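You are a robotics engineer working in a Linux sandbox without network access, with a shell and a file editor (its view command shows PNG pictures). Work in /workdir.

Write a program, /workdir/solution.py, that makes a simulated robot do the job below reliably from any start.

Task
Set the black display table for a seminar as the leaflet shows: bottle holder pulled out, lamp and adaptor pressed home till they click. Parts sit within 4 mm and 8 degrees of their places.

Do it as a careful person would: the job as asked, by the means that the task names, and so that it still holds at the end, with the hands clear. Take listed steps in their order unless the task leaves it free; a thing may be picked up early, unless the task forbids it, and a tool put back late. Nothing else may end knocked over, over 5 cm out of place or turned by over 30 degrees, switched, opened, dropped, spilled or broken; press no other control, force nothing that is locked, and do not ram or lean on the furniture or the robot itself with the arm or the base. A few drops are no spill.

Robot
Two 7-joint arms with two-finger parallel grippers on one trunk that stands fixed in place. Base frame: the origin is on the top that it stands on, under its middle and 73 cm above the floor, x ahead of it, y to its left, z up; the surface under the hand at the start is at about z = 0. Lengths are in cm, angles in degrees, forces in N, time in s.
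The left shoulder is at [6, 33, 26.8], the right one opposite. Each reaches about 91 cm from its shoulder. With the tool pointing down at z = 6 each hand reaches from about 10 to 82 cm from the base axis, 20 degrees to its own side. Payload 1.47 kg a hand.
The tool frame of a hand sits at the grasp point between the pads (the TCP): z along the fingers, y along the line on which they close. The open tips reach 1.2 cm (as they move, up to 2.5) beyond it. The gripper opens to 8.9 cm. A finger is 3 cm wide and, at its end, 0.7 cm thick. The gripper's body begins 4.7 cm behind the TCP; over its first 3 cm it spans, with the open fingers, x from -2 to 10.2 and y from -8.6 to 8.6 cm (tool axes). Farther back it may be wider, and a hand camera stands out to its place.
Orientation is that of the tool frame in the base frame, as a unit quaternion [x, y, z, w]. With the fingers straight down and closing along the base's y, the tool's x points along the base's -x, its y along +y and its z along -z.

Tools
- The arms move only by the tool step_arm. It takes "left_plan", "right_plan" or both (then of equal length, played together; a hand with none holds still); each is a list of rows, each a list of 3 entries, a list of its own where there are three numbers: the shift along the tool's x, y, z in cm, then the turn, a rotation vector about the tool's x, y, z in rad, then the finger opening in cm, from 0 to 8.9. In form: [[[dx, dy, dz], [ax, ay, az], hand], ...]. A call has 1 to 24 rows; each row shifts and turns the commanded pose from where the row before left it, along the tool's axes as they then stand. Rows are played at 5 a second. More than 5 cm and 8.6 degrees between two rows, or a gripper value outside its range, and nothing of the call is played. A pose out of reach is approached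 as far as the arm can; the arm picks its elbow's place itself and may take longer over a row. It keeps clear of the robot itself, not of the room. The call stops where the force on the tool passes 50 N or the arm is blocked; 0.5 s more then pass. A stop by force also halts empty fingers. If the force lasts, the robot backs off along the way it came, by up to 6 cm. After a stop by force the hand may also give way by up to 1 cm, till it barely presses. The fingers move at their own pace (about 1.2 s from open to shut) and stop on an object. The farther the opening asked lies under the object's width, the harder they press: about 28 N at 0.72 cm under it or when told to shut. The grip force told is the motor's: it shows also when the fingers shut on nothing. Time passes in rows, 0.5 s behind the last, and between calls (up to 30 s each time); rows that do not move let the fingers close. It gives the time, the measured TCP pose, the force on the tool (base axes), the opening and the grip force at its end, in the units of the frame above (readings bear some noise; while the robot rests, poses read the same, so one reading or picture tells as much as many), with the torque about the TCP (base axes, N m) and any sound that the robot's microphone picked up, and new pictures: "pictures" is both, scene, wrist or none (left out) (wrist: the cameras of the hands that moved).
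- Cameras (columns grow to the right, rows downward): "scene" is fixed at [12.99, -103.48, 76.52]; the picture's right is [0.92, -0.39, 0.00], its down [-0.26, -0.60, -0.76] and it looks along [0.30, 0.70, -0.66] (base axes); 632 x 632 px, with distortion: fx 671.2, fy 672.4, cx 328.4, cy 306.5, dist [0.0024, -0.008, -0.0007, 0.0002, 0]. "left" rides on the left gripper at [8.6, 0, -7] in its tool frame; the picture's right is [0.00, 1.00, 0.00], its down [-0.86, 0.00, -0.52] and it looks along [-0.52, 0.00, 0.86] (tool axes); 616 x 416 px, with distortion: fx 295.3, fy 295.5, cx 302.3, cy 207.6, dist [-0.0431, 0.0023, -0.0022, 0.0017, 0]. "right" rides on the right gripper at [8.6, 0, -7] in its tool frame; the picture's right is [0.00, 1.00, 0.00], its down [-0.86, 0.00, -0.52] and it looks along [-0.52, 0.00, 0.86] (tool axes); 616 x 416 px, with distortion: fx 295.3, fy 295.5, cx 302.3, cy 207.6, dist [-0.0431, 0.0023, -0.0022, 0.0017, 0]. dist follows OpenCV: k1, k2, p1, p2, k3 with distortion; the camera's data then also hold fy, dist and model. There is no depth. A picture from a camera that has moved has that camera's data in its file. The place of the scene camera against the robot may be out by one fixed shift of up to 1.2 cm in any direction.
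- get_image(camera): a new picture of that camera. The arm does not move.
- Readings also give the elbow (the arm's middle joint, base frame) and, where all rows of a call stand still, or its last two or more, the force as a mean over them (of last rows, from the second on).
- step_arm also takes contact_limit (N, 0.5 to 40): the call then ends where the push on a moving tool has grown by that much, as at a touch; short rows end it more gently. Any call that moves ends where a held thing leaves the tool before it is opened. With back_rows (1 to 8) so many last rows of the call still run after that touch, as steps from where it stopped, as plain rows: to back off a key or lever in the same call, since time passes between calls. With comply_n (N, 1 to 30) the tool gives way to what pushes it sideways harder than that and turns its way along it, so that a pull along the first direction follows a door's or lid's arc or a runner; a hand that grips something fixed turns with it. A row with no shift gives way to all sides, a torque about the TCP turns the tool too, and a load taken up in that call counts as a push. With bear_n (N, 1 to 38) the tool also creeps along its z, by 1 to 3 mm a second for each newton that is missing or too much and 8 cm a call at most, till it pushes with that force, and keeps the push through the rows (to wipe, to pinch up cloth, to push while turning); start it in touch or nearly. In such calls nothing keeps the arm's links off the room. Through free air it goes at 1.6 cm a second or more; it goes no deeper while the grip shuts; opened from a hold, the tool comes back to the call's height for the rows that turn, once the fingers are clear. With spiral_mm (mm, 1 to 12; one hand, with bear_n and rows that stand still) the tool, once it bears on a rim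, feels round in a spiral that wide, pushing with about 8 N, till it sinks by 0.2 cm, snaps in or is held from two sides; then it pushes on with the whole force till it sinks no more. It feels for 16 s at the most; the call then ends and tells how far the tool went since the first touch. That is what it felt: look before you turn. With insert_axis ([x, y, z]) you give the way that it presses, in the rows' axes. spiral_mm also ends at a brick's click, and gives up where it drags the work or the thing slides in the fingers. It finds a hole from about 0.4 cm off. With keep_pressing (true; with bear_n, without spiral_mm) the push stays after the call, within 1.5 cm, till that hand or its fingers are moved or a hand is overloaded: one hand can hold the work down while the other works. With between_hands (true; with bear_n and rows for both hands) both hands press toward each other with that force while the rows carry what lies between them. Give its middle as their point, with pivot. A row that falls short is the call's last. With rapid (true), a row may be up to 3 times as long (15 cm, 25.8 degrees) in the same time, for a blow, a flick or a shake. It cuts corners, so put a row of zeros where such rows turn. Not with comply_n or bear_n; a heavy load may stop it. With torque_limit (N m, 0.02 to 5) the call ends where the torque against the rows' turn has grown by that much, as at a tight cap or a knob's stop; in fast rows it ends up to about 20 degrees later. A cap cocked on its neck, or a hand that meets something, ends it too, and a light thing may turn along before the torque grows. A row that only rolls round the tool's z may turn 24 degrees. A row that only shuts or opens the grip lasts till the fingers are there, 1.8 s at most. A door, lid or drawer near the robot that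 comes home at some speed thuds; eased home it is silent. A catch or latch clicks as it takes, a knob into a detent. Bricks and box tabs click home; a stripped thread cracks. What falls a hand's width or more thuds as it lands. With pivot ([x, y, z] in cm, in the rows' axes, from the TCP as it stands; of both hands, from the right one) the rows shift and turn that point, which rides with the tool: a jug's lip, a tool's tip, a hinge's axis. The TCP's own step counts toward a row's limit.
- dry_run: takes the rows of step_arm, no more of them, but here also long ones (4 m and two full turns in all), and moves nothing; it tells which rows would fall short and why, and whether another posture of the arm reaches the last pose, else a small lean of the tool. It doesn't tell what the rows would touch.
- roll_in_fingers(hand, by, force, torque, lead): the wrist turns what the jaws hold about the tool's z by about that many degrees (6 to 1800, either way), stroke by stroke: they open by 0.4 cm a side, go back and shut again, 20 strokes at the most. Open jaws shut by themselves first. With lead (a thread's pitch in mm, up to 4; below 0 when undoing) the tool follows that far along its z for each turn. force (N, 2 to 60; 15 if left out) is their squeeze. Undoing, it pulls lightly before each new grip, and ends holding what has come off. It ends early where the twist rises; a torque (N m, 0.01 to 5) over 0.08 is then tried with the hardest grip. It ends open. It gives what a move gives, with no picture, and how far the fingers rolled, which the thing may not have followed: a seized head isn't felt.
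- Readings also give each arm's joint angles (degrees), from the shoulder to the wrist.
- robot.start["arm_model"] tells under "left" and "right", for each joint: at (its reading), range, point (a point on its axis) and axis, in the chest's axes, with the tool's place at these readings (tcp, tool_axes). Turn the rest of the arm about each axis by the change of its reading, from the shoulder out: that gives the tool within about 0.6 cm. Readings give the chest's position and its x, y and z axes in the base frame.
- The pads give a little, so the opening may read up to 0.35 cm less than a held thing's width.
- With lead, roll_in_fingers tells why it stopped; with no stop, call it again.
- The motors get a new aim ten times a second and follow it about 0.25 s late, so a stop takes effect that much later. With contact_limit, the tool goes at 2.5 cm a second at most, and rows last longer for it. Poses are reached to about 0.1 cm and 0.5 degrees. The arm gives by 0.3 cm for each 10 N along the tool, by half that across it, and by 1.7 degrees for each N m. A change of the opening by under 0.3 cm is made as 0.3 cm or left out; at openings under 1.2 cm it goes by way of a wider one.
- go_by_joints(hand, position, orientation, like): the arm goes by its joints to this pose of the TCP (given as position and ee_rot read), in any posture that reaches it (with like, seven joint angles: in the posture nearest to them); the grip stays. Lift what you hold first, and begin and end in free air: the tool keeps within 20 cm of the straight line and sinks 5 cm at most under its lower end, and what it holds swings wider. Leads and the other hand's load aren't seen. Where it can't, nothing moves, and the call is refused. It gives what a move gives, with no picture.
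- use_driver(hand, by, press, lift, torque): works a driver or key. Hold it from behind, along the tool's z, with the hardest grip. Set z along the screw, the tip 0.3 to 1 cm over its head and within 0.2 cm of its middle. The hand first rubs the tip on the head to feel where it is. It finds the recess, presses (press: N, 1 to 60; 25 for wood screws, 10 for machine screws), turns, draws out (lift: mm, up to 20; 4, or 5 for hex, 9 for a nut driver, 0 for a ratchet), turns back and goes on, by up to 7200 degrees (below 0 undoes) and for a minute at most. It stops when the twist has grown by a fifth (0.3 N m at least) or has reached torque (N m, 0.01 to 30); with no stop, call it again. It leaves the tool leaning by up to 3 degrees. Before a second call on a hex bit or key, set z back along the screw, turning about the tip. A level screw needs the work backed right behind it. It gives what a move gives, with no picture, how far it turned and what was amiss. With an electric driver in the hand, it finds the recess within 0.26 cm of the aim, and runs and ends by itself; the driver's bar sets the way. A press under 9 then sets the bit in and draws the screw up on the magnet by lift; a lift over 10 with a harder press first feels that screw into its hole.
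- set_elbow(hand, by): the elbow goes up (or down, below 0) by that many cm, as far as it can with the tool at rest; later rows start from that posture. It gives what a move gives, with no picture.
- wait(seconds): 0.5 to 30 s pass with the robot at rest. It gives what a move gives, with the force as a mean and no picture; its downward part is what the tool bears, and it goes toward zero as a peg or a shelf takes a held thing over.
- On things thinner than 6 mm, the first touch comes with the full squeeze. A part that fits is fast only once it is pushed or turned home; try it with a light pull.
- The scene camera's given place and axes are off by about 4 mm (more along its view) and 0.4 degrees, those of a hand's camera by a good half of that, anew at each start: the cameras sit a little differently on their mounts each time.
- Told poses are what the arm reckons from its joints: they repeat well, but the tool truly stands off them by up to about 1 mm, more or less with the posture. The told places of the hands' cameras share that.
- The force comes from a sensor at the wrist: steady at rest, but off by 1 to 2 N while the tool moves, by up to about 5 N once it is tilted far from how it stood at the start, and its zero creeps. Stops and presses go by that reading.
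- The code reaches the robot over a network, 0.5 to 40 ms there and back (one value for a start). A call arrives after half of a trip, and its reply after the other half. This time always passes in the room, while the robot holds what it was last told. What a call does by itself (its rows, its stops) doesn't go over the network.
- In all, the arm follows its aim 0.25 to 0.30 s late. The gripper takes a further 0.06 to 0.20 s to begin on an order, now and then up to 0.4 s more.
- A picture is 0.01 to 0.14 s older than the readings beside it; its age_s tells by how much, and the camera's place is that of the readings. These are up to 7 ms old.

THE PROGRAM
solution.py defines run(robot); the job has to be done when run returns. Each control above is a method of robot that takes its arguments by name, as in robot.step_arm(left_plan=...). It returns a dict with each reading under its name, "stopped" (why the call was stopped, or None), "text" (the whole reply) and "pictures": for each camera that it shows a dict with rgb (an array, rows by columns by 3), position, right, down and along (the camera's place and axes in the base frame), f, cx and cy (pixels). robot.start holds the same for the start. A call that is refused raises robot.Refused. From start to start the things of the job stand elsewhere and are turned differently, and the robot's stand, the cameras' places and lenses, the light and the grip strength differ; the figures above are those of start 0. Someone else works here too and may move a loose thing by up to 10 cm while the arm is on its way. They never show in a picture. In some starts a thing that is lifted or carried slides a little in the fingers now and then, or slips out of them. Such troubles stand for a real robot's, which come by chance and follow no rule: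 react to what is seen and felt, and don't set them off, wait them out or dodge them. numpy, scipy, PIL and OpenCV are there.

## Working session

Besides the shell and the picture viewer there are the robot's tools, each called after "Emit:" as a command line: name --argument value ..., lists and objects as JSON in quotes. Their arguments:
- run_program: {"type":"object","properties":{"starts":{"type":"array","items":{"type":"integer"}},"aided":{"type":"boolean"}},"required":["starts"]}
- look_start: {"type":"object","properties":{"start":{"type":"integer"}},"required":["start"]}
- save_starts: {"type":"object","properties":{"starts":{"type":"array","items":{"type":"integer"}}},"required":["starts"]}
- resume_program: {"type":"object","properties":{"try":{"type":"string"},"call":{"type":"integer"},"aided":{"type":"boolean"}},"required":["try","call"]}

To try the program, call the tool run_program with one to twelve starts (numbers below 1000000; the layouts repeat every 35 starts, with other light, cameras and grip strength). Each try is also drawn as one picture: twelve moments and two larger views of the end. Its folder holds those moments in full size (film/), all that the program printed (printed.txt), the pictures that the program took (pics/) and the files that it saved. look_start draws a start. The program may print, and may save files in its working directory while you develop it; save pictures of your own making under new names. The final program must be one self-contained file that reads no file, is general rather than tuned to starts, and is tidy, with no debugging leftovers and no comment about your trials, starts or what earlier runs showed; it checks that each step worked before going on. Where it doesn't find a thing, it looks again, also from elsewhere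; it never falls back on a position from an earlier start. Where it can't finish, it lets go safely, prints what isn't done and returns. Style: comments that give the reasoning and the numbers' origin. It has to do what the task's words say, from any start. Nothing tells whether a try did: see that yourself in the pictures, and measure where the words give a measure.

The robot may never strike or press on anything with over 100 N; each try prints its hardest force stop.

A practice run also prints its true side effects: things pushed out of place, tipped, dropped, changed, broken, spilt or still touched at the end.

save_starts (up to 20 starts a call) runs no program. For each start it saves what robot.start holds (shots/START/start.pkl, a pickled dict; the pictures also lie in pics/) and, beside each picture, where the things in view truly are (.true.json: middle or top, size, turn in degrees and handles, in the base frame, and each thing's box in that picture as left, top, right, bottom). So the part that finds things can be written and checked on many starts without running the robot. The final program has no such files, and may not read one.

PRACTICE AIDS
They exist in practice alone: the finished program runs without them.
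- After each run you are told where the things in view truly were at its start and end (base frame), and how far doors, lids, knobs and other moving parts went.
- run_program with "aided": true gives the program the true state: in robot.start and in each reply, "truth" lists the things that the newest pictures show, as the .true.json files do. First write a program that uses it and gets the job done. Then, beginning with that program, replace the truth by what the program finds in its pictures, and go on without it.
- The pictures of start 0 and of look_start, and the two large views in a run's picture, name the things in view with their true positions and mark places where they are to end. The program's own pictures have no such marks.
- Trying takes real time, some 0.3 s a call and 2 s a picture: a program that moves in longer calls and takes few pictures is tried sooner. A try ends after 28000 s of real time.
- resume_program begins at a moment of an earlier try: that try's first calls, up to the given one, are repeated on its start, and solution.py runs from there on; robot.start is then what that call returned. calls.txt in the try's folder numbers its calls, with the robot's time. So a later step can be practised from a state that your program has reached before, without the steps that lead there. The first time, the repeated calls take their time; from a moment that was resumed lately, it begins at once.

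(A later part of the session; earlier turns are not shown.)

```bash
cd /workdir && cat src/70_sight* 
```

```text
# ---------------------------------------------------------------------------
# Looking
# ---------------------------------------------------------------------------

# A look at a point from distance cm, the tool turned by yaw. At a pitch of 15 degrees
# the camera looks down steeply, at -10 from 41 degrees off the vertical.
View = collections.namedtuple("View", "hands point yaw distance pitch", defaults=[15])

# Each hand looks over its side of the table and of the worktop, from four directions.
TOUR = [View(["right"], (6, -28, 6), -70, 40), View(["right"], (3, -14, 6), 180, 36),
        View(["right"], (2, -10, 6), 70, 36), View(["right"], (-8, -15, 6), 0, 38),
        View(["left"], (12, 30, 6), 70, 40), View(["left"], (3, 10, 6), 180, 36),
        View(["left"], (3, 8, 6), -70, 36), View(["left"], (-6, 22, 6), 10, 38)]
OVERVIEW = [View(HANDS, (5, -14, 9), 0, 36), View(HANDS, (3, 10, 9), 0, 36), View(HANDS, (5, -6, 9), 180, 38)]
REACH = Box((-32, -49, 0), (32, 49, 0))   # where this job's things can be, in the table's frame
STANDS = ("marker board", "device block", "adaptor rest")
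SEEN, PLAIN = 0.4, 0.55   # support from which a fit counts, and from which no better one is sought


class Sight:
    """Keeps the scene's poses true to what the hands' cameras show."""

    def __init__(self, scene):
        self.scene, self.parts, self.table = scene, scene.parts, scene.table

    def boxes(self, *without):
        """All that may hide a thing from a camera."""
        boxes = [box for part in self.parts.values() if part not in without for box in part.placed()]
        return boxes + [box.placed(arm.pose @ arm.hold) for arm in self.scene.arms
                        if arm.held and arm.held not in without for box in arm.held.boxes]

    def take(self, views, frame=np.eye(4)):
        """The pictures from those of the views that an arm can get to, or near."""
        shots = []
        for view in views:
            obstacles = self.scene.obstacles()
            arms = sorted((arm for arm in self.scene.arms if arm.hand in view.hands), key=lambda arm: arm.is_parked)
            for aside, arm in itertools.product((0, 20, -20, 40, -40), arms):
                turned = turn("z", view.yaw + aside) @ DOWN @ turn("y", view.pitch)
                found = arm.posture([viewpoint(turned, carry(frame, view.point), view.distance)], obstacles, hand_spheres(WIDE))
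                with contextlib.suppress(Blocked):
                    if found:
                        self.scene.go(arm, found[0], WIDE)
                        shots.append(arm.look())
                        break
        return shots

    # -- The first look round -----------------------------------------------

    def survey(self):
        shots = self.find_table()
        shots += self.take(TOUR, self.table.pose)
        self.table.pose = calibrate(self.table.shape, self.table.pose, shots, self.boxes(self.table))
        self.balance(shots)
        leaflet, holder = self.parts["leaflet"], self.parts["bottle holder"]
        leaflet.pose = fit(leaflet.shape, leaflet.pose, shots, [], spread(0.3, 0.5, yaw=1)).pose
        holder.pose = self.table.pose @ at(0, HOLDER_Y)
        # Tall things first, as they hide the low ones.
        names = ("tablet", "phone", "bottle", "first marker", "second marker", "lamp post",
                 "pen block", "lamp head", "adaptor")
        missing = [self.parts[name] for name in names if not self.locate(self.parts[name], shots)]
        self.search(missing, shots=shots)
        if self.parts["adaptor rest"].pose is None:
            self.locate(self.parts["adaptor rest"], shots)

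    def find_table(self):
        """Find the table and the leaflet on it from high up, clear of whatever stands there."""
        def best_fit(part, poses, spreads):
            fits = [fit(part.shape, pose, shots, [], spreads, leaps=3) for pose in poses]
            return max((found for found in fits if found.support > SEEN and found.count > 40),
                       key=lambda found: found.support, default=None)

        leaflet, shots = self.parts["leaflet"], []
        for wide in (22, 8, 36):
            shots += self.take([View(["left"], (26, wide, 6), 0, 50, 18), View(["right"], (26, -wide, 6), 0, 50, 18)])
            seen = sightings(self.table.shape.faces, range(-15, 16, 3), Box((0, -75, 0), (60, 55, 0)), 0, shots, [])
            table = best_fit(self.table, [pose for pose, _ in seen], spread(0.8, 0.8, yaw=1.5))
            # The leaflet stands somewhere behind the socket.
            sheet = table and best_fit(leaflet, [table.pose @ at(x, y) for x in (16, 19, 22) for y in range(-9, 10, 3)],
                                       spread(1, 1.5, yaw=5))
            if sheet:
                self.table.pose, leaflet.pose = table.pose, sheet.pose
                return shots
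        raise Trouble("the table with its leaflet is not to be seen")

    def balance(self, shots):
        """Take each camera's colour cast out by the white socket plate."""
        plate = carry(self.table.pose @ at(*SOCKET), [(x, y, TOP + 0.3) for x in (-3.2, 3.2) for y in range(-3, 4)])
        boxes = self.boxes(self.table)
        for arm in self.scene.arms:
            whites = [colour for shot in shots if shot.camera is arm.camera
                      for colour in pick(shot.smooth, shot.project(plate))[shot.sees(plate, boxes)]]
            if whites:
                arm.camera.gain = 200 / np.median(whites, axis=0)

    # -- Finding a part wherever it is ---------------------------------------

    def guesses(self, part, stance, shots, fallen):
        """Poses that the part may have in this stance, each with its merit."""
        upright = stance is part.stances[0]
        outline = np.vstack([face.corners for face in stance.faces]) * [1, 1, 0]
        # The outline is tried in turns that move its ends by 0.6 cm.
        yaws = np.arange(0, min(180, 360 / len(part.alike)) if upright else 360, np.degrees(0.6 / length(outline).max()))
        # A square face does not tell to which side of it the rest of a lying part is.
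        middle = outline.mean(axis=0)
        sides = [at(*middle) @ turn("z", yaw) @ at(*-middle) @ stance.turned
                 for yaw in ([0] if upright else range(0, 360, 90 if np.ptp(outline, axis=0).max() < 8 else 180))]
        floors = part.floors if upright else (0, TOP, *[STAND] * part.is_thin)
        for floor in floors if fallen or not part.is_thin else [STAND]:
            for pose, merit in sightings(stance.faces, yaws, REACH.placed(self.table.pose), floor + stance.level,
                                         shots, self.boxes(part)):
                yield from ((pose @ side, merit) for side in sides)
        if upright and fallen and (seat := self.scene.seats[part.name]).base.pose is not None:
            yield from ((pose, 0.7) for pose in [seat.rest, seat.leaned(0)][:1 + seat.leans])
        if upright and part.stand is not None:
            yield part.stand, 0.7
        if upright and part.name == "lamp post":
            # It is thin and grey, and easily missed; but it shares a board with the markers.
            yield from ((board @ at(*COLLARS[0], STAND + stance.level - board[2, 3]), 0.7) for board in self.boards())

    def has_room(self, part, pose):
        """Only in its own seat or in a stand can a part be sunk into another thing."""
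        if part.name in self.scene.seats and self.scene.seats[part.name].is_near(pose):
            return True
        stands = [self.parts[name] for name in STANDS if part.name not in STANDS]
        return Obstacles([WORKTOP, *self.boxes(part, *stands)]).clearances(moved_spheres(pose, part.spheres)).min() > -0.4

    def contacts(self, part, pose):
        """How high over the part's lowest point other things come near enough to hold it."""
        spheres = moved_spheres(pose, part.spheres)
        near = self.scene.obstacles(part).clearances(spheres).min(axis=1) < 0.6
        return (spheres[:, 2] - spheres[:, 2].min())[near]

    def fit_fallen(self, part, level, shots, boxes):
        """The level fit, or a tilted one that is better: by little if something props it up,
        else by far. None if the part would float."""
        tilted = fit(part.shape, level.pose, shots, boxes, spread(0.5, 0.5, 0.7, 6, 6, 4), leaps=3) if level.support < 0.9 else level
        props = self.contacts(part, tilted.pose)
        if len(props) and tilted.support > level.support + (0.06 if props.max() > 0.8 else 0.25):
            return tilted
        return level if len(self.contacts(part, level.pose)) else None

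    def locate(self, part, shots, fallen=False):
        """Find the part in these pictures. Unless it may have fallen, it is taken
        to stand if so it plainly can."""
        part.pose, part.shots, boxes, fits = None, shots, self.boxes(part), []
        # One picture shows an outline of two to three times the part's length; more than that is asked.
        enough = 3.5 * length(part.boxes[0].high - part.boxes[0].low) / part.shape.spacing
        for stance in part.stances:
            for pose, merit in self.guesses(part, stance, shots, fallen):
                found = fit(part.shape, pose, shots, boxes, spread(0.5, 0.5, yaw=5))
                if fallen:
                    found = self.fit_fallen(part, found, shots, boxes)
                # Pale edges lie about everywhere, so a lying part has to show plainly.
                shows = found and found.support > (SEEN if found.pose[2, 2] > 0.99 else PLAIN) and found.count > enough
                if shows and self.has_room(part, found.pose):
                    fits.append((found.support * merit, found))
            if not fallen and any(found.support > PLAIN for _, found in fits):
                break
        if fits:
            # Of the fits at the likeliest place, the one that explains the most edges.
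            likeliest = max(fits, key=lambda both: both[0])[1].pose
            part.pose = max((found for _, found in fits if gap(found.pose, likeliest)[0] < 2.5),
                            key=lambda found: (found.support - 0.35) * found.count).pose
        return bool(fits)

    def missing(self, shots, parts):
        """Those of the parts that these pictures should show in their places, and do not."""
        fits = [(part, fit(part.shape, part.pose, shots, self.boxes(part), spread(0.3, 0.3, yaw=3)))
                for part in parts if part.pose is not None]
        return [part for part, found in fits if found.count > 60 and found.support < 0.25]

    def search(self, parts, shots=(), fallen=False):
        """Look for the parts from more and more sides: where they were, then all over."""
        shots, rounds = list(shots), [TOUR[:4], TOUR[4:]]
        rounds += [[view._replace(yaw=view.yaw + 50, pitch=5) for view in views] for views in rounds]
        for part in parts:
            if part.pose is not None:
                x, y, _ = place_of(inverse(self.table.pose) @ part.pose)
                rounds.insert(0, [View(HANDS, (x, y, 4), yaw, 36, 5) for yaw in (0, 90, 180, 270)])
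                part.pose, part.lost = None, part.pose
        for views in rounds:
            if parts:
                shots += self.take(views, self.table.pose)
                # What moved one part may have moved others.
                parts = parts + self.missing(shots, self.scene.loose)
                for part in parts:
                    part.pose = None
                parts = [part for part in parts if not self.locate(part, shots, fallen)]
        if parts:
            raise Trouble(f"the {parts[0].name} is not to be seen")
        self.place_stands()
        for part in self.scene.loose:
            if part.tell and part.shots and part.pose is not None:
                self.tell_ends(part)

    def tell_ends(self, part):
        """Settle which way round the part is, with looks from its sides if need be."""
        def weigh(shots):
            return np.array([sum(part.tell(part.pose @ flip, shot, self.boxes(part)) for shot in shots) for flip in flips])

        flips = [flip for flip in part.flips if flip is part.flips[0] or (
            self.has_room(part, part.pose @ flip) and any(part.likeness(part.pose @ flip, stance) > 0.7 for stance in part.stances))]
        heading = yaw_of(part.pose @ inverse(part.stance.turned))
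        views = [View(HANDS, place_of(part.pose), heading + yaw, distance, pitch) for yaw, distance, pitch in
                 [(90, 36, -5), (-90, 36, -5), (90, 32, -20), (-90, 32, -20), (0, 32, -20), (180, 32, -20)]]
        # A part that falls or topples tends to leave its foot where it was.
        evidence = weigh(part.shots) - [part.strayed(part.pose @ flip) for flip in flips]
        while views and (evidence > evidence.max() - 1.4).sum() > 1:
            evidence = evidence + weigh(self.take([views.pop(0)]))
        part.turn_by(flips[evidence.argmax()])
        part.shots = []

    def place_stands(self):
        """The wooden stands are placed by what stands in them, while all of that does."""
        tablet, phone, post, adaptor = (self.parts[name] for name in ("tablet", "phone", "lamp post", "adaptor"))
        if tablet.stands_at(STAND) and phone.stands_at(STAND):
            x, y, _ = place_of(tablet.pose + phone.pose) / 2
            self.parts["device block"].pose = flat(x, y, yaw_of(tablet.pose), 1.5)
        if post.stands_at(STAND) and (boards := self.boards()):
            self.parts["marker board"].pose = min(boards, key=lambda board: gap(board, post.pose)[0])
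        if adaptor.stands_at(REST):
            self.parts["adaptor rest"].pose = flat(*place_of(adaptor.pose)[:2], yaw_of(adaptor.pose), 1.25)

    def boards(self):
        """The two ways in which the marker board may lie under both markers."""
        markers = self.parts["first marker"], self.parts["second marker"]
        if not all(marker.stands_at(STAND) for marker in markers):
            return []
        one, two = (place_of(marker.pose) for marker in markers)
        row = flat(*(one + two)[:2] / 2, np.degrees(np.arctan2(*(two - one)[1::-1])), 1.8)
        return [row @ turn("z", yaw) @ at(*-np.mean(COLLARS[1:], axis=0)) for yaw in (0, 180)]

    # -- Close looks --------------------------------------------------------

    def check(self, part, arm):
        """Refit a resting part from where the hand is. Gives False if it is seen to be gone."""
        found = fit(part.shape, part.pose, [arm.look()], self.boxes(part),
                    spread(0 if part.is_end_on(arm.pose) else 0.25, 0.25, yaw=3), level_frame(part.pose))
        if found.support > SEEN and found.count > 15:
            part.pose = found.pose
        return found.support > SEEN or found.count <= 15

    def confirm(self, seat, arm):
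        """Whether the part that the arm has just left rests in its seat. Failing a good
        view from where the hand is, it looks from across; a device shows both ends only so."""
        part, shots = seat.part, [] if seat.leans and seat.part.is_end_on(arm.pose) else [arm.look()]
        spreads = spread(0.3, 0.05, 0.05, roll=3, yaw=0.3) if seat.leans else spread(0.15, 0.15, 0.05, 1.5, 1.5, 2)
        foot = level_frame(part.pose @ at(0, 0, part.boxes[0].low[2] + seat.depth / 2))
        across = yaw_of(part.pose) % 180 - 90
        for yaw in (None, across, across + 180):
            if yaw is not None:
                shots += self.take([View(HANDS, place_of(part.pose), yaw, 30)])
            found = fit(part.shape, part.pose, shots, self.boxes(part), spreads, foot, leaps=2)
            if found.support > SEEN and found.count > 15:
                part.pose = at(*-self.drift(seat, shots)) @ found.pose
                return True
        return False

    def fit_held(self, arm, shot, spreads, leaps=0, slid=0.0):
        """Fit the held part. The pads keep it centred and square between them."""
        # The frame lies in the pads' plane, its z as far up as that allows.
        x, _, z = arm.pose[2, :3]
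        frame = arm.pose @ turn("y", np.degrees(np.arctan2(x, z)))
        pose = raised(arm.pose @ arm.hold, -slid * frame[2, 2], frame[:3, 2])
        return fit(arm.held.shape, pose, [shot], self.boxes(arm.held), spreads, frame, leaps)

    def settle_hold(self, arm):
        """See where along the pads the part is, while it still rests at a known height."""
        found = self.fit_held(arm, arm.look(), spread(0 if arm.held.is_end_on(arm.pose) else 0.1, 0.02))
        if found.support > SEEN and found.count > 15:
            arm.hold = inverse(arm.pose) @ found.pose

    def in_hand(self, arm, shot):
        """See whether the part has slid down in the fingers. One picture tells depth
        poorly, so that is believed only where it fits clearly better."""
        firm = self.fit_held(arm, shot, spread(0.02, 0.02, 0.02))
        slid = max((self.fit_held(arm, shot, spread(0.05, 0.02, 0.4, pitch=1), 2, down) for down in (0, 0.8, 1.6, 2.4)),
                   key=lambda found: found.support * (found.count > 15))
        if slid.support > max(SEEN, firm.support + 0.08) and slid.count > 15:
            arm.hold = inverse(arm.pose) @ slid.pose

    def aim(self, arm, seat):
        """Refit the held part, and give the shift to be added to its way into the seat.
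        A device, seen edge-on, would only be misjudged."""
        shot = arm.look()
        if not seat.leans:
            self.in_hand(arm, shot)
        return self.drift(seat, [shot])

    def drift(self, seat, shots):
        """How far the seat lies in these pictures from where it is thought to be:
        the hand stands up to 1 mm off its reading, and its camera with it."""
        guide = self.table if seat.base.name == "lamp post" else seat.base
        place = place_of(seat.pose)
        found = fit(guide.shape, guide.pose, shots, self.boxes(guide), spread(0.1, 0.1, yaw=0.1), at(*place))
        if found.support > SEEN and found.count > 15:
            return carry(found.pose @ inverse(guide.pose), place) - place
        return np.zeros(3)
```

```bash
cd /workdir && cat src/80_job*
```

```text
# ---------------------------------------------------------------------------
# The job
# ---------------------------------------------------------------------------

TOUCH = 3.0    # N: a little over the 2 N by which the force reading is off while the tool moves
PUSH = 35.0    # N: push fits take 24 N at the most, and the robot stops at 50 N
TRIES = 7


class Job:
    def __init__(self, robot):
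        self.rig = Rig(robot)
        self.scene = Scene(self.rig)
        self.sight = Sight(self.scene)
        self.holder = self.scene.parts["bottle holder"]
        self.origins = []    # the Seat from which the held part was taken, if it can go back there
        self.busy = None     # the part being moved, which is sought anew after any trouble
        self.aim = None      # the arm at work, and the tool pose that it is bound for

    # -- Taking a part ------------------------------------------------------

    def take(self, seat, rough=False):
        """Pick up the seat's part, and give the arm that holds it."""
        part = self.busy = seat.part
        for _ in range(TRIES):
            plan = self.scene.plan(seat, rough)
            if plan is None:
                raise Trouble(f"no hand gets at the {part.name}")
            if self.close_in(plan, part):
                self.clamp(plan.arm, part, plan.grip)
                self.lift(plan.arm)
                return plan.arm
        raise Trouble(f"the {part.name} was elsewhere each time the hand came")

    def close_in(self, plan, part):
        """Bring the fingers just over the part, looking from above and again from there.
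        If it is a little off the place that the plan was made for, give False."""
        arm, grip, planned = plan.arm, plan.grip, part.pose
        self.aim = arm, planned @ grip.tool
        self.scene.go(arm, plan.joints, grip.width + SPARE)
        above, up = arm.pose, part.up
        top = max((box.corners @ up).max() for box in part.placed())
        tips = (moved_spheres(planned @ grip.tool, arm.outline())[:FINGER_SPHERES, :3] @ up).min()
        for _ in range(2):
            seen = self.sight.check(part, arm)
            distance, angle = part.offset(planned)
            if not seen or distance > 0.6 or angle > 8:
                arm.slide(above)
                if not seen:
                    raise Trouble(f"the {part.name} is no longer where it was")
                return False
            arm.slide(raised(part.pose @ grip.tool, top + 1.2 - tips, up), pace=1)
        return True

    def clamp(self, arm, part, grip):
        over = arm.pose
        if arm.slide(part.pose @ grip.tool, pace=0.4, contact_limit=TOUCH + 1):
            arm.slide(raised(over, 5, part.up), pace=1)
            raise Blocked(f"the fingers met something at the {part.name}")
        arm.grip(0)
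        if abs(arm.opening - grip.width) > 0.45:
            felt = arm.opening
            arm.grip(grip.width + SPARE)
            arm.slide(over, raised(over, 5, part.up), pace=1)
            raise Trouble(f"the {part.name} was not gripped: the fingers shut to {felt:.1f} cm")
        # The pads turn and centre the part between them; along them it stays where it was seen.
        x, _, z = place_of(inverse(arm.pose) @ part.pose) - place_of(inverse(grip.tool))
        arm.held, arm.hold, arm.width = part, at(x, 0, z) @ inverse(grip.tool), arm.opening

    def lift(self, arm):
        part = arm.held
        shift, up = self.scene.way_out(part), part.up
        if part.is_thin and part.stand is None and part.stands_at(STAND):
            part.stand = part.pose
        origin = Seat.stop(part, self.scene.table, at(*shift) @ part.pose if shift.any() else part.pose)
        self.origins = [origin] if up[2] > 0.99 else []
        self.sight.settle_hold(arm)
        part.pose, self.scene.seats[part.name].clicked = None, False
        out = at(*shift) @ raised(arm.pose, 0.3, up)
        arm.slide(out, raised(out, VIEW_RISE, up), pace=1)
        self.still_held(arm)

    @staticmethod
    def still_held(arm):
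        if arm.is_empty:
            raise Trouble(f"the {arm.held.name} slipped out of the fingers")

    def drag(self, part):
        """Draw the part into the open under the fingertips. Gives whether that could be tried."""
        found = self.scene.plan_drag(part)
        if found:
            arm, joints, start, end = found
            self.aim, self.busy = (arm, start), part
            self.scene.go(arm, joints, 0)
            arm.slide(raised(start, 1), pace=1)
            if arm.slide(raised(start, -1.5), pace=0.25, contact_limit=TOUCH):
                arm.nudge(-TOUCH / STIFFNESS * UP)
                arm.slide(at(*place_of(end) - place_of(start)) @ arm.pose, pace=0.5, contact_limit=15)
            arm.slide(raised(arm.pose, VIEW_RISE, -start[:3, 2]), pace=1)
            self.sight.search([part], fallen=True)
        return bool(found)

    # -- Putting it in its place --------------------------------------------

    def put(self, arm, seat):
        found = self.scene.way_to_leave(arm, seat, arm.hold, arm.width, self.scene.beside(seat))
        if found is None:
            raise Trouble(f"the {arm.hand} hand does not get the {seat.part.name} to its place")
        way, alike = found
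        self.aim = arm, seat.pose @ alike @ inverse(arm.hold)
        self.scene.go(arm, way.joints, arm.asked)
        above = arm.pose
        for again in (False, True, True):
            if again and seat.ledge:
                self.try_length(arm, seat, alike)
            if self.insert(arm, seat, alike, grope=not seat.leans and (again or not seat.ledge)):
                self.release(arm, seat)
                return
            arm.slide(raised(arm.pose, above[2, 3] - arm.pose[2, 3]), pace=0.5)
        raise Trouble(f"the {seat.part.name} did not go home")

    def try_length(self, arm, seat, alike):
        """The camera sees a thin part end-on, and a slide in the fingers hardly shows.
        So its foot is set lightly on the table's top, whose height is known."""
        foot = seat.part.boxes[0].placed(seat.pose).corners[:, 2].min()
        spot = at(*-seat.ledge * seat.base.pose[:3, 0]) @ raised(seat.pose, TOP - foot) @ alike @ inverse(arm.hold)
        arm.slide(raised(spot, arm.pose[2, 3] - spot[2, 3]), pace=0.5)
        if arm.slide(raised(spot, -1.5), pace=0.25, contact_limit=TOUCH):
            arm.hold = arm.hold @ at(0, 0, spot[2, 3] - arm.pose[2, 3])
        arm.slide(raised(arm.pose, 1.5), pace=0.5)

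    def insert(self, arm, seat, alike, grope):
        """One go at bringing the held part home; if it meets the rim, it may grope
        round for the hole. Gives whether it got there."""
        def lower(rise, pace, force):
            arm.slide(at(*shift) @ raised(seat.pose, rise) @ alike @ inverse(arm.hold), pace=pace, contact_limit=force)
            self.still_held(arm)

        def short():
            return (arm.pose @ arm.hold)[2, 3] - seat.pose[2, 3]

        self.still_held(arm)
        for rise in (1.0, 0.4):
            shift = self.sight.aim(arm, seat)
            lower(seat.depth + rise, 0.4, TOUCH + 1)
        free, clicks = arm.force, self.rig.clicks
        lower(-0.5, 0.25, TOUCH)
        if short() > 0.3 and not seat.ledge:
            # It may be home all the same, having slid down in the fingers.
            self.sight.in_hand(arm, arm.look())
        if short() > 0.3:
            lower(-0.5, 0.2, 2 * TOUCH)
        if grope and seat.depth and short() > seat.depth - 0.6:
            arm.stand(2, bear_n=8, spiral_mm=5, insert_axis=(-arm.pose[2, :3]).tolist())
        if seat.clicks and short() < seat.depth - 0.25:
            self.press(arm, free, clicks)
        seat.clicked = self.rig.clicks > clicks
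        home = seat.clicked if seat.clicks else short() < 0.3
        self.ease(arm, free)
        return home

    def press(self, arm, free, clicks):
        """Push straight down, 6 N harder each time, till it clicks and bears 20 N."""
        for _ in range(20):
            if (arm.force - free)[2] > (20 if self.rig.clicks > clicks else PUSH):
                break
            arm.nudge(-6 / STIFFNESS * UP)

    @staticmethod
    def ease(arm, free):
        """Take the push off, so that the hand does not lunge when the fingers open."""
        for _ in range(4):
            push = (arm.force - free)[2]
            if push > 2:
                arm.nudge(min(push - 1, 15) / STIFFNESS * UP)

    def release(self, arm, seat):
        part, arm.held = arm.held, None
        part.pose = at(*(place_of(arm.pose @ arm.hold) - place_of(seat.pose)) * [1, 1, 0]) @ seat.rest
        (_, opening), *onward = seat.parting(arm.pose, arm.width)
        arm.grip(opening)
        for number, (pose, opening) in enumerate(onward, 1):
            arm.slide(pose, pace=1.5 if number == len(onward) else 0.3, opening=opening)
        if not self.sight.confirm(seat, arm):
            raise Trouble(f"the {part.name} did not stay where it was put")
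        self.busy = None

    # -- The steps ----------------------------------------------------------

    def make_room(self, planner):
        """The planner's plan. If the tall bottle spoils that, it is put aside first."""
        plan, bottle = planner(), self.scene.seats["bottle"]
        if plan is None or plan.cost > TIGHT:
            without = planner(ignoring=[bottle.part])
            if without and (plan is None or without.cost < plan.cost - 2) and (stop := self.scene.detour(bottle)):
                self.put(self.take(stop[1]), stop[1])
                plan = planner()
        return plan

    def install(self, seat):
        if seat.filled:
            # It may have slipped out of the fingers straight into its place.
            return
        plan = self.make_room(functools.partial(self.scene.plan, seat))
        for _ in range(5):
            stop = (plan is None or plan.cost > 2 * TIGHT) and self.scene.detour(seat)
            if stop and (plan is None or plan.cost > stop[0] + 2):
                self.put(self.take(stop[1], rough=True), stop[1])
            elif plan or not self.drag(seat.part):
                break
            plan = self.scene.plan(seat)
        self.put(self.take(seat), seat)

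    def pull_holder(self):
        holder, table = self.holder, self.scene.table
        plan = self.make_room(self.scene.plan_pull)
        if plan is None:
            raise Trouble("no hand gets at the bottle holder's knob")
        arm = plan.arm
        self.aim = arm, holder.pose @ plan.grip.tool
        self.scene.go(arm, plan.joints, plan.grip.width + SPARE)
        self.sight.check(holder, arm)
        arm.slide(raised(holder.pose @ plan.grip.tool, 3), pace=1)
        self.clamp(arm, holder, plan.grip)
        arm.held, free = None, arm.force
        arm.slide(table.pose @ at(-HOLDER_TRAVEL - 0.5, HOLDER_Y) @ inverse(arm.hold), pace=0.4, contact_limit=12)
        out = -carry(inverse(table.pose), place_of(arm.pose @ arm.hold))[0]
        holder.pose = table.pose @ at(-min(out, HOLDER_TRAVEL), HOLDER_Y)
        arm.nudge((arm.force - free) / (2 * STIFFNESS))
        arm.grip(plan.grip.width + SPARE)
        arm.slide(raised(arm.pose, VIEW_RISE), pace=1.5)
        if not (self.sight.check(holder, arm) and self.holder_is_out):
            raise Trouble("the bottle holder is not all the way out")

    @property
    def holder_is_out(self):
        """As the camera has it, which looks along the runner and so is good to 0.5 cm only."""
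        return (self.holder.pose is not None
                and place_of(inverse(self.scene.table.pose) @ self.holder.pose)[0] < 0.8 - HOLDER_TRAVEL)

    def start(self):
        """Draw both hands up and back, as one may begin close to the leaflet, and look round."""
        for arm in self.scene.arms:
            x, _, z = place_of(arm.pose)
            with contextlib.suppress(Blocked):
                arm.slide(at(min(30 - x, 0), 0, max(38 - z, 0)) @ arm.pose, pace=3)
        self.sight.survey()

    def inspect(self):
        """Look the table over, and find whatever is no longer in its place."""
        shots = self.sight.take(OVERVIEW, self.scene.table.pose)
        self.sight.search(self.sight.missing(shots, self.scene.loose), shots, fallen=True)

    # -- When something goes wrong ------------------------------------------

    def let_go(self, arm):
        """Free the hand: the part goes back to where it was taken, else to a free place."""
        part = arm.held
        for stop in itertools.islice(itertools.chain(self.origins, *self.scene.stops(part, part.stances[0])), 12):
            with contextlib.suppress(Trouble):
                # The part may still be in a hole. If it is fast there, it stays.
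                if not arm.held or arm.is_empty or self.draw_out(arm):
                    break
                self.put(arm, stop)
        if arm.held:
            if not arm.is_empty:
                arm.slide(raised(arm.pose, -arm.pose[2, 3]), pace=0.4, contact_limit=TOUCH)
                arm.grip(arm.width + SPARE)
            part.pose, arm.held = arm.pose @ arm.hold, None
            arm.slide(raised(arm.pose, max(SKY - arm.pose[2, 3], 0)), pace=1)

    def draw_out(self, arm):
        """Raise the held part till it is clear of everything. Gives a reason if it does not come."""
        obstacles, spheres = self.scene.obstacles(), moved_spheres(arm.pose, arm.outline())
        rise = next((rise for rise in range(12) if obstacles.clearances(spheres + [0, 0, rise, 0]).min() > ROOM), 0)
        return arm.slide(raised(arm.pose, rise), pace=0.5, contact_limit=10)

    def attempt(self, step):
        """Try a step again and again. Gives whether it worked."""
        for _ in range(TRIES):
            try:
                if self.busy:
                    self.sight.search([part for part in self.scene.loose if part is self.busy or part.pose is None], fallen=True)
                    self.busy = None
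                step()
                return True
            except Trouble as trouble:
                print(f"Trouble: {trouble}")
                if isinstance(trouble, Blocked) and self.aim:
                    self.scene.blocked.append(self.aim)
                self.aim = None
                for arm in self.scene.arms:
                    if arm.held:
                        with contextlib.suppress(Trouble):
                            self.let_go(arm)
                if isinstance(trouble, Struck):
                    # The room is not as thought, and the same move would hit it again.
                    break
        return False

    def to_do(self):
        """The steps that are not done, in the leaflet's order, by name."""
        steps = {}
        for name, seat in self.scene.seats.items():
            if seat.base is self.holder and not self.holder_is_out:
                steps["pull the bottle holder out"] = self.pull_holder
            if not seat.filled:
                steps[f"put the {name} in its place"] = functools.partial(self.install, seat)
        return steps

    def run(self):
        going = self.attempt(self.start)
        # Twice as many rounds as the job has steps leave room to do some over.
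        for _ in range(2 * len(self.to_do())):
            if going and self.to_do():
                going = self.attempt(next(iter(self.to_do().values()))) and (self.to_do() or self.attempt(self.inspect))
        for arm in self.scene.arms:
            with contextlib.suppress(Trouble):
                arm.park(self.scene.obstacles())
        for name in self.to_do():
            print(f"Not done: {name}")


def run(robot):
    Job(robot).run()
```

```bash
cd /workdir && cat src/60_planning*
```

```text
# ---------------------------------------------------------------------------
# Choosing a hand, a grip and a way
# ---------------------------------------------------------------------------

Way = collections.namedtuple("Way", "cost joints")
Plan = collections.namedtuple("Plan", "cost arm grip joints")
TIGHT = 4.0    # a Plan that costs more than this is worth a look for a better one


class Scene:
    """What stands where, and what the arms can do about it."""

    def __init__(self, rig):
        self.arms = list(rig.arms.values())
        self.parts = make_parts()
        self.seats = make_seats(self.parts)
        self.table = self.parts["table"]
        self.loose = [seat.part for seat in self.seats.values()]
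        self.body = np.vstack([MAST] + [arm.spheres()[COLUMN] for arm in self.arms])
        self.blocked = []   # pairs of an arm and a tool pose that it did not get to

    def obstacles(self, *without):
        """The first two boxes are the surfaces that the fingers work close to."""
        if self.table.pose is None:
            # Before the table is found: anything low, and a leaflet and walls as near as they can stand.
            return Obstacles([Box((-60, -200, -20), (200, 200, SKY - 2)), Box((40, -200, 0), (200, 200, 34)),
                              Box((-200, 80, 0), (200, 200, 200)), Box((-200, -200, 0), (200, -90, 200))])
        return Obstacles([WORKTOP] + [box for part in self.parts.values() if part not in without
                                      for box in part.placed()]
                         + [box.placed(self.table.pose) for box in SURROUNDINGS])

    def go(self, arm, joints, opening):
        """Bring the arm to a posture. Its fingers open only there, where there is room."""
        obstacles = self.obstacles()
        arm.other.park(obstacles)
        arm.grip(min(arm.asked, opening))
        arm.travel(joints, obstacles)
        arm.grip(opening)

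    def beside(self, seat, *without):
        """What the hand has to keep off at the seat. A loose base lies under the part."""
        return self.obstacles(seat.part, *without, *[seat.base] * (seat.base.name in self.seats))

    def way_out(self, part):
        """The level shift that takes the part out from under the table's edge."""
        if place_of(part.pose)[2] < TOP - 2:
            slab = Obstacles(self.table.placed())
            spheres = moved_spheres(part.pose, part.spheres)
            spheres[:, 2] = TOP - 0.9
            for distance, way in itertools.product(range(12), ((-1, 0, 0), (0, 1, 0), (0, -1, 0))):
                shift = self.table.pose[:3, :3] @ way * distance
                if slab.clearances(spheres + [*shift, 0]).min() > 0.7:
                    return shift
        return np.zeros(3)

    def approach(self, arm, moves, obstacles, rises, up=UP, load=np.zeros((0, 4))):
        """The Way to slide the hand through moves, which are (tool pose, opening),
        coming from one of the rises above the first; None if there is none."""
        poses, openings = zip(*moves)
        outlines = [hand_spheres(round(min(opening, WIDE), 1)) for opening in openings]
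        spheres = np.array([moved_spheres(*pair) for pair in
                            [(raised(poses[0], rises[0], up), outlines[0]), *zip(poses, outlines)]])
        for swept in (spheres[1], np.linspace(spheres[:-1], spheres[1:], 7)):
            clear = obstacles.clearances(swept).min(axis=0)
            # The surfaces' heights are sure; a thing's place only to a few millimetres.
            if clear[:2].min() < 0.15 or clear[2:].min() < 0.35:
                return None
        if sphere_gaps(spheres[1], self.body) < 2.3:
            return None
        crowding = (step_up(clear[1], 0.8, 0.15) ** 2 + (step_up(clear[2:], 2.0, 0.35) ** 2).sum()) * 2
        gaps = [gap(pose, poses[0]) for other, pose in self.blocked if other is arm]
        doubt = sum(4 * step_up(angle, 45, 0) for distance, angle in gaps if distance < 3)
        for rise in rises:
            found = arm.posture([raised(poses[0], rise, up), *poses], obstacles, outlines[0], load)
            if found:
                return Way(crowding + doubt + found[1] + (rise - rises[0]) / 5, found[0])
        return None

    def way_to_take(self, arm, part, grip, shift, obstacles):
        grasp, up = part.pose @ grip.tool, part.up
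        out = at(*shift) @ raised(grasp, 0.3, up)
        moves = [(grasp, grip.width + SPARE), (out, grip.width), (raised(out, VIEW_RISE, up), grip.width)]
        way = self.approach(arm, moves, obstacles, VIEW_RISE + np.array([0, 5, 10]), up)
        # An arm that is too stretched to lift the part over everything may find no way on.
        stretched = way and arm.chain.follow(raised(out, SKY), way.joints) is None
        return way._replace(cost=way.cost + 2) if stretched else way

    def way_to_leave(self, arm, seat, hold, width, obstacles, known=None):
        """The cheapest Way to seat a part that sits in the hand as hold, and which of
        its like turns it then takes; None if there is none."""
        known, ways = {} if known is None else known, []
        for alike in seat.part.alike:
            tool = seat.pose @ alike @ inverse(hold)
            key = (arm.hand, width, (np.round(tool, 2) + 0).tobytes())
            if key not in known:
                known[key] = self.approach(arm, [(tool, width), *seat.parting(tool, width)], obstacles,
                                           seat.depth + SLIDE + ROOM + np.array([0, 3, 6]),
                                           load=moved_spheres(hold, seat.part.spheres))
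            if known[key]:
                ways.append((known[key], alike))
        return min(ways, key=lambda way: way[0].cost, default=None)

    def plan(self, seat, rough=False, ignoring=(), takes=None):
        """The cheapest Plan that brings a part from where it is to the seat, or None.
        takes keeps the ways to take it, for further calls with the part unmoved."""
        part, takes, known, best = seat.part, {} if takes is None else takes, {}, None
        obstacles, beside = self.obstacles(part, *ignoring), self.beside(seat, *ignoring)
        ends, shift = [seat.pose @ alike for alike in part.alike], self.way_out(part)
        for (number, grip), arm in itertools.product(enumerate(part.stance.grips), self.arms):
            if best and grip.cost >= best.cost - 0.2:
                break
            # A hand cannot come to a seat from below.
            if (grip.rough and not rough) or all((end @ grip.tool)[2, 2] > 0.1 for end in ends):
                continue
            if (number, arm) not in takes:
                takes[number, arm] = self.way_to_take(arm, part, grip, shift, obstacles)
            take = takes[number, arm]
            if not take or (best and grip.cost + take.cost >= best.cost):
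                continue
            leave = self.way_to_leave(arm, seat, inverse(grip.tool), grip.width, beside, known)
            if leave and (not best or grip.cost + take.cost + leave[0].cost < best.cost):
                best = Plan(grip.cost + take.cost + leave[0].cost, arm, grip, take.joints)
        return best

    def plan_pull(self, ignoring=()):
        """The cheapest Plan that draws the bottle holder out by its knob, or None."""
        holder, plans = self.parts["bottle holder"], []
        out = self.table.pose @ at(-HOLDER_TRAVEL, HOLDER_Y)
        loose = [box for part in self.loose if part not in ignoring for box in part.placed()]
        if Obstacles(loose).clearances(moved_spheres(out, holder.spheres)).min() < 1:
            return None
        obstacles = self.obstacles(holder, *ignoring)
        for grip, arm in itertools.product(holder.stance.grips, self.arms):
            poses = holder.pose @ grip.tool, out @ grip.tool, raised(out @ grip.tool, VIEW_RISE)
            way = self.approach(arm, [(pose, grip.width + SPARE) for pose in poses], obstacles, [VIEW_RISE])
            if way:
                plans.append(Plan(grip.cost + way.cost, arm, grip, way.joints))
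        return min(plans, key=cost_of, default=None)

    def shifts_to_open(self, part, obstacles):
        """Level shifts that give a hand more room at the part without drawing it
        into anything or off its surface, the best first."""
        spheres = moved_spheres(part.pose, part.spheres)
        foot = np.array([[*place_of(part.pose)[:2], (spheres[:, 2] - spheres[:, 3]).min(), 0]])

        def room(shift):
            # 5 cm over the part the hand is at its widest, and so far it stands out beside it.
            return min(obstacles.clearances(spheres + shift + [0, 0, 5, 0]).min(), sphere_gaps(spheres + shift, self.body) - 4)

        shifts = [turn("z", yaw)[:, 0] * distance for distance in (4, 8, 12) for yaw in ALL_ROUND]
        shifts = [shift for shift in shifts if room(shift) > room(0) + 1 and obstacles.clearances(foot + shift).min() < 1
                  and obstacles.clearances(np.linspace(spheres, spheres + shift, 9)[1:] + [0, 0, 0.5, 0]).min() > 0]
        return [shift[:3] for shift in sorted(shifts, key=lambda shift: length(shift) / 8 - room(shift))]

    def plan_drag(self, part):
        """How the shut fingertips can draw a low, hemmed-in part into the open: the arm,
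        its joints, and the tool's poses on the part before and after. Else None."""
        obstacles, corners = self.obstacles(part), part.boxes[0].placed(part.pose).corners
        middle = np.r_[corners[:, :2].mean(axis=0), corners[:, 2].max()]
        spots = np.unique((middle + (corners - middle) * [0.6, 0.6, 0]).round(1), axis=0)
        shifts = self.shifts_to_open(part, obstacles)[:6] if np.ptp(corners[:, 2]) < TOP else []
        for pitch, shift, spot, yaw in itertools.product((0, 30, 45, 60), shifts, [middle, *spots], ALL_ROUND):
            # A pitched hand reaches under the table's edge, and bears with its tips' lower corners.
            tool = at(*spot) @ turn("z", yaw) @ DOWN @ turn("y", pitch) @ at(1.2 * bool(pitch), 0, -tip_reach(0))
            for arm in self.arms:
                way = self.approach(arm, [(tool, 0), (at(*shift) @ tool, 0)], obstacles, [VIEW_RISE], -tool[:3, 2])
                if way and way.cost < 2 * TIGHT:
                    return arm, way.joints, tool, at(*shift) @ tool
        return None

    def free_spots(self, part):
        """Places where the part can wait, those farthest from all other work first."""
        spots = [carry(self.table.pose, (x, y, TOP)) for x in (5, 8) for y in (15, 18.5, 22)]
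        spots += [np.array([x, y, 0.0]) for x in (9, 14, 19) for y in range(-21, 22, 6)]
        busy = [other.pose for other in self.loose if other is not part]
        busy += [self.table.pose @ at(x, y) for x, y in (POCKET, SOCKET, LAMP_FOOT, (-3, -8), (-3, 5),
                                                         (-4, HOLDER_Y), (-10, HOLDER_Y))]
        busy = np.array([place_of(pose)[:2] for pose in busy if pose is not None])
        return sorted(spots, key=lambda spot: -length(busy - spot[:2]).min())

    def stops(self, part, stance):
        """Seats at which the part could wait in this stance, spot by spot."""
        upright = stance is part.stances[0]
        if upright and part.is_thin:
            # Thin parts do not stand by themselves.
            if part.stand is not None and not part.stands_at(STAND):
                stop = Seat.stop(part, self.table, part.stand)
                yield [stop, Seat(part, self.table, stop.home @ ABOUT_FACE, stop.depth)]
            return
        obstacles = self.obstacles(part)
        for x, y, z in self.free_spots(part):
            poses = [flat(x, y, yaw, z + stance.level) @ stance.turned
                     for yaw in range(0, 360 // len(part.alike) if upright else 360, 45)]
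            yield [Seat.stop(part, self.table, pose) for pose in poses
                   if obstacles.clearances(moved_spheres(raised(pose, 1.5), part.spheres)).min() > 1.4]

    def best_stop(self, part, stance, onward):
        """The cheapest of the first few stops that the part can be brought to, and for which
        onward() then gives a Plan. Gives the cost of both moves and the stop, or None."""
        here, takes, best, tried = part.pose, {}, None, 0
        for stops in self.stops(part, stance):
            for stop in stops:
                first = self.plan(stop, rough=True, takes=takes)
                if not first or (best and first.cost >= best[0]):
                    continue
                part.pose = stop.pose
                second = onward()
                part.pose, tried = here, tried + 1
                if second and (not best or first.cost + second.cost < best[0]):
                    best = first.cost + second.cost, stop
            if tried >= (3 if best else 16) or (takes and not any(takes.values())):
                break
        return best

    def detour(self, seat):
        """The best_stop that brings the seat's part nearer to being fitted. It is stood up
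        if that can be done. Else it is laid on its side, where there is room to do so."""
        part = seat.part

        def plan_to_stand():
            takes = {}
            stops = itertools.islice(itertools.chain(*self.stops(part, part.stances[0])), 12)
            return next(filter(None, (self.plan(stop, True, takes=takes) for stop in stops)), None) or self.plan(seat)

        best = self.best_stop(part, part.stances[0], lambda: self.plan(seat))
        if part.stance is not part.stances[0]:
            for stance in part.stances[1:]:
                if not best and abs(stance.turned[2, 2]) < 0.5:
                    best = self.best_stop(part, stance, plan_to_stand)
        return best
```

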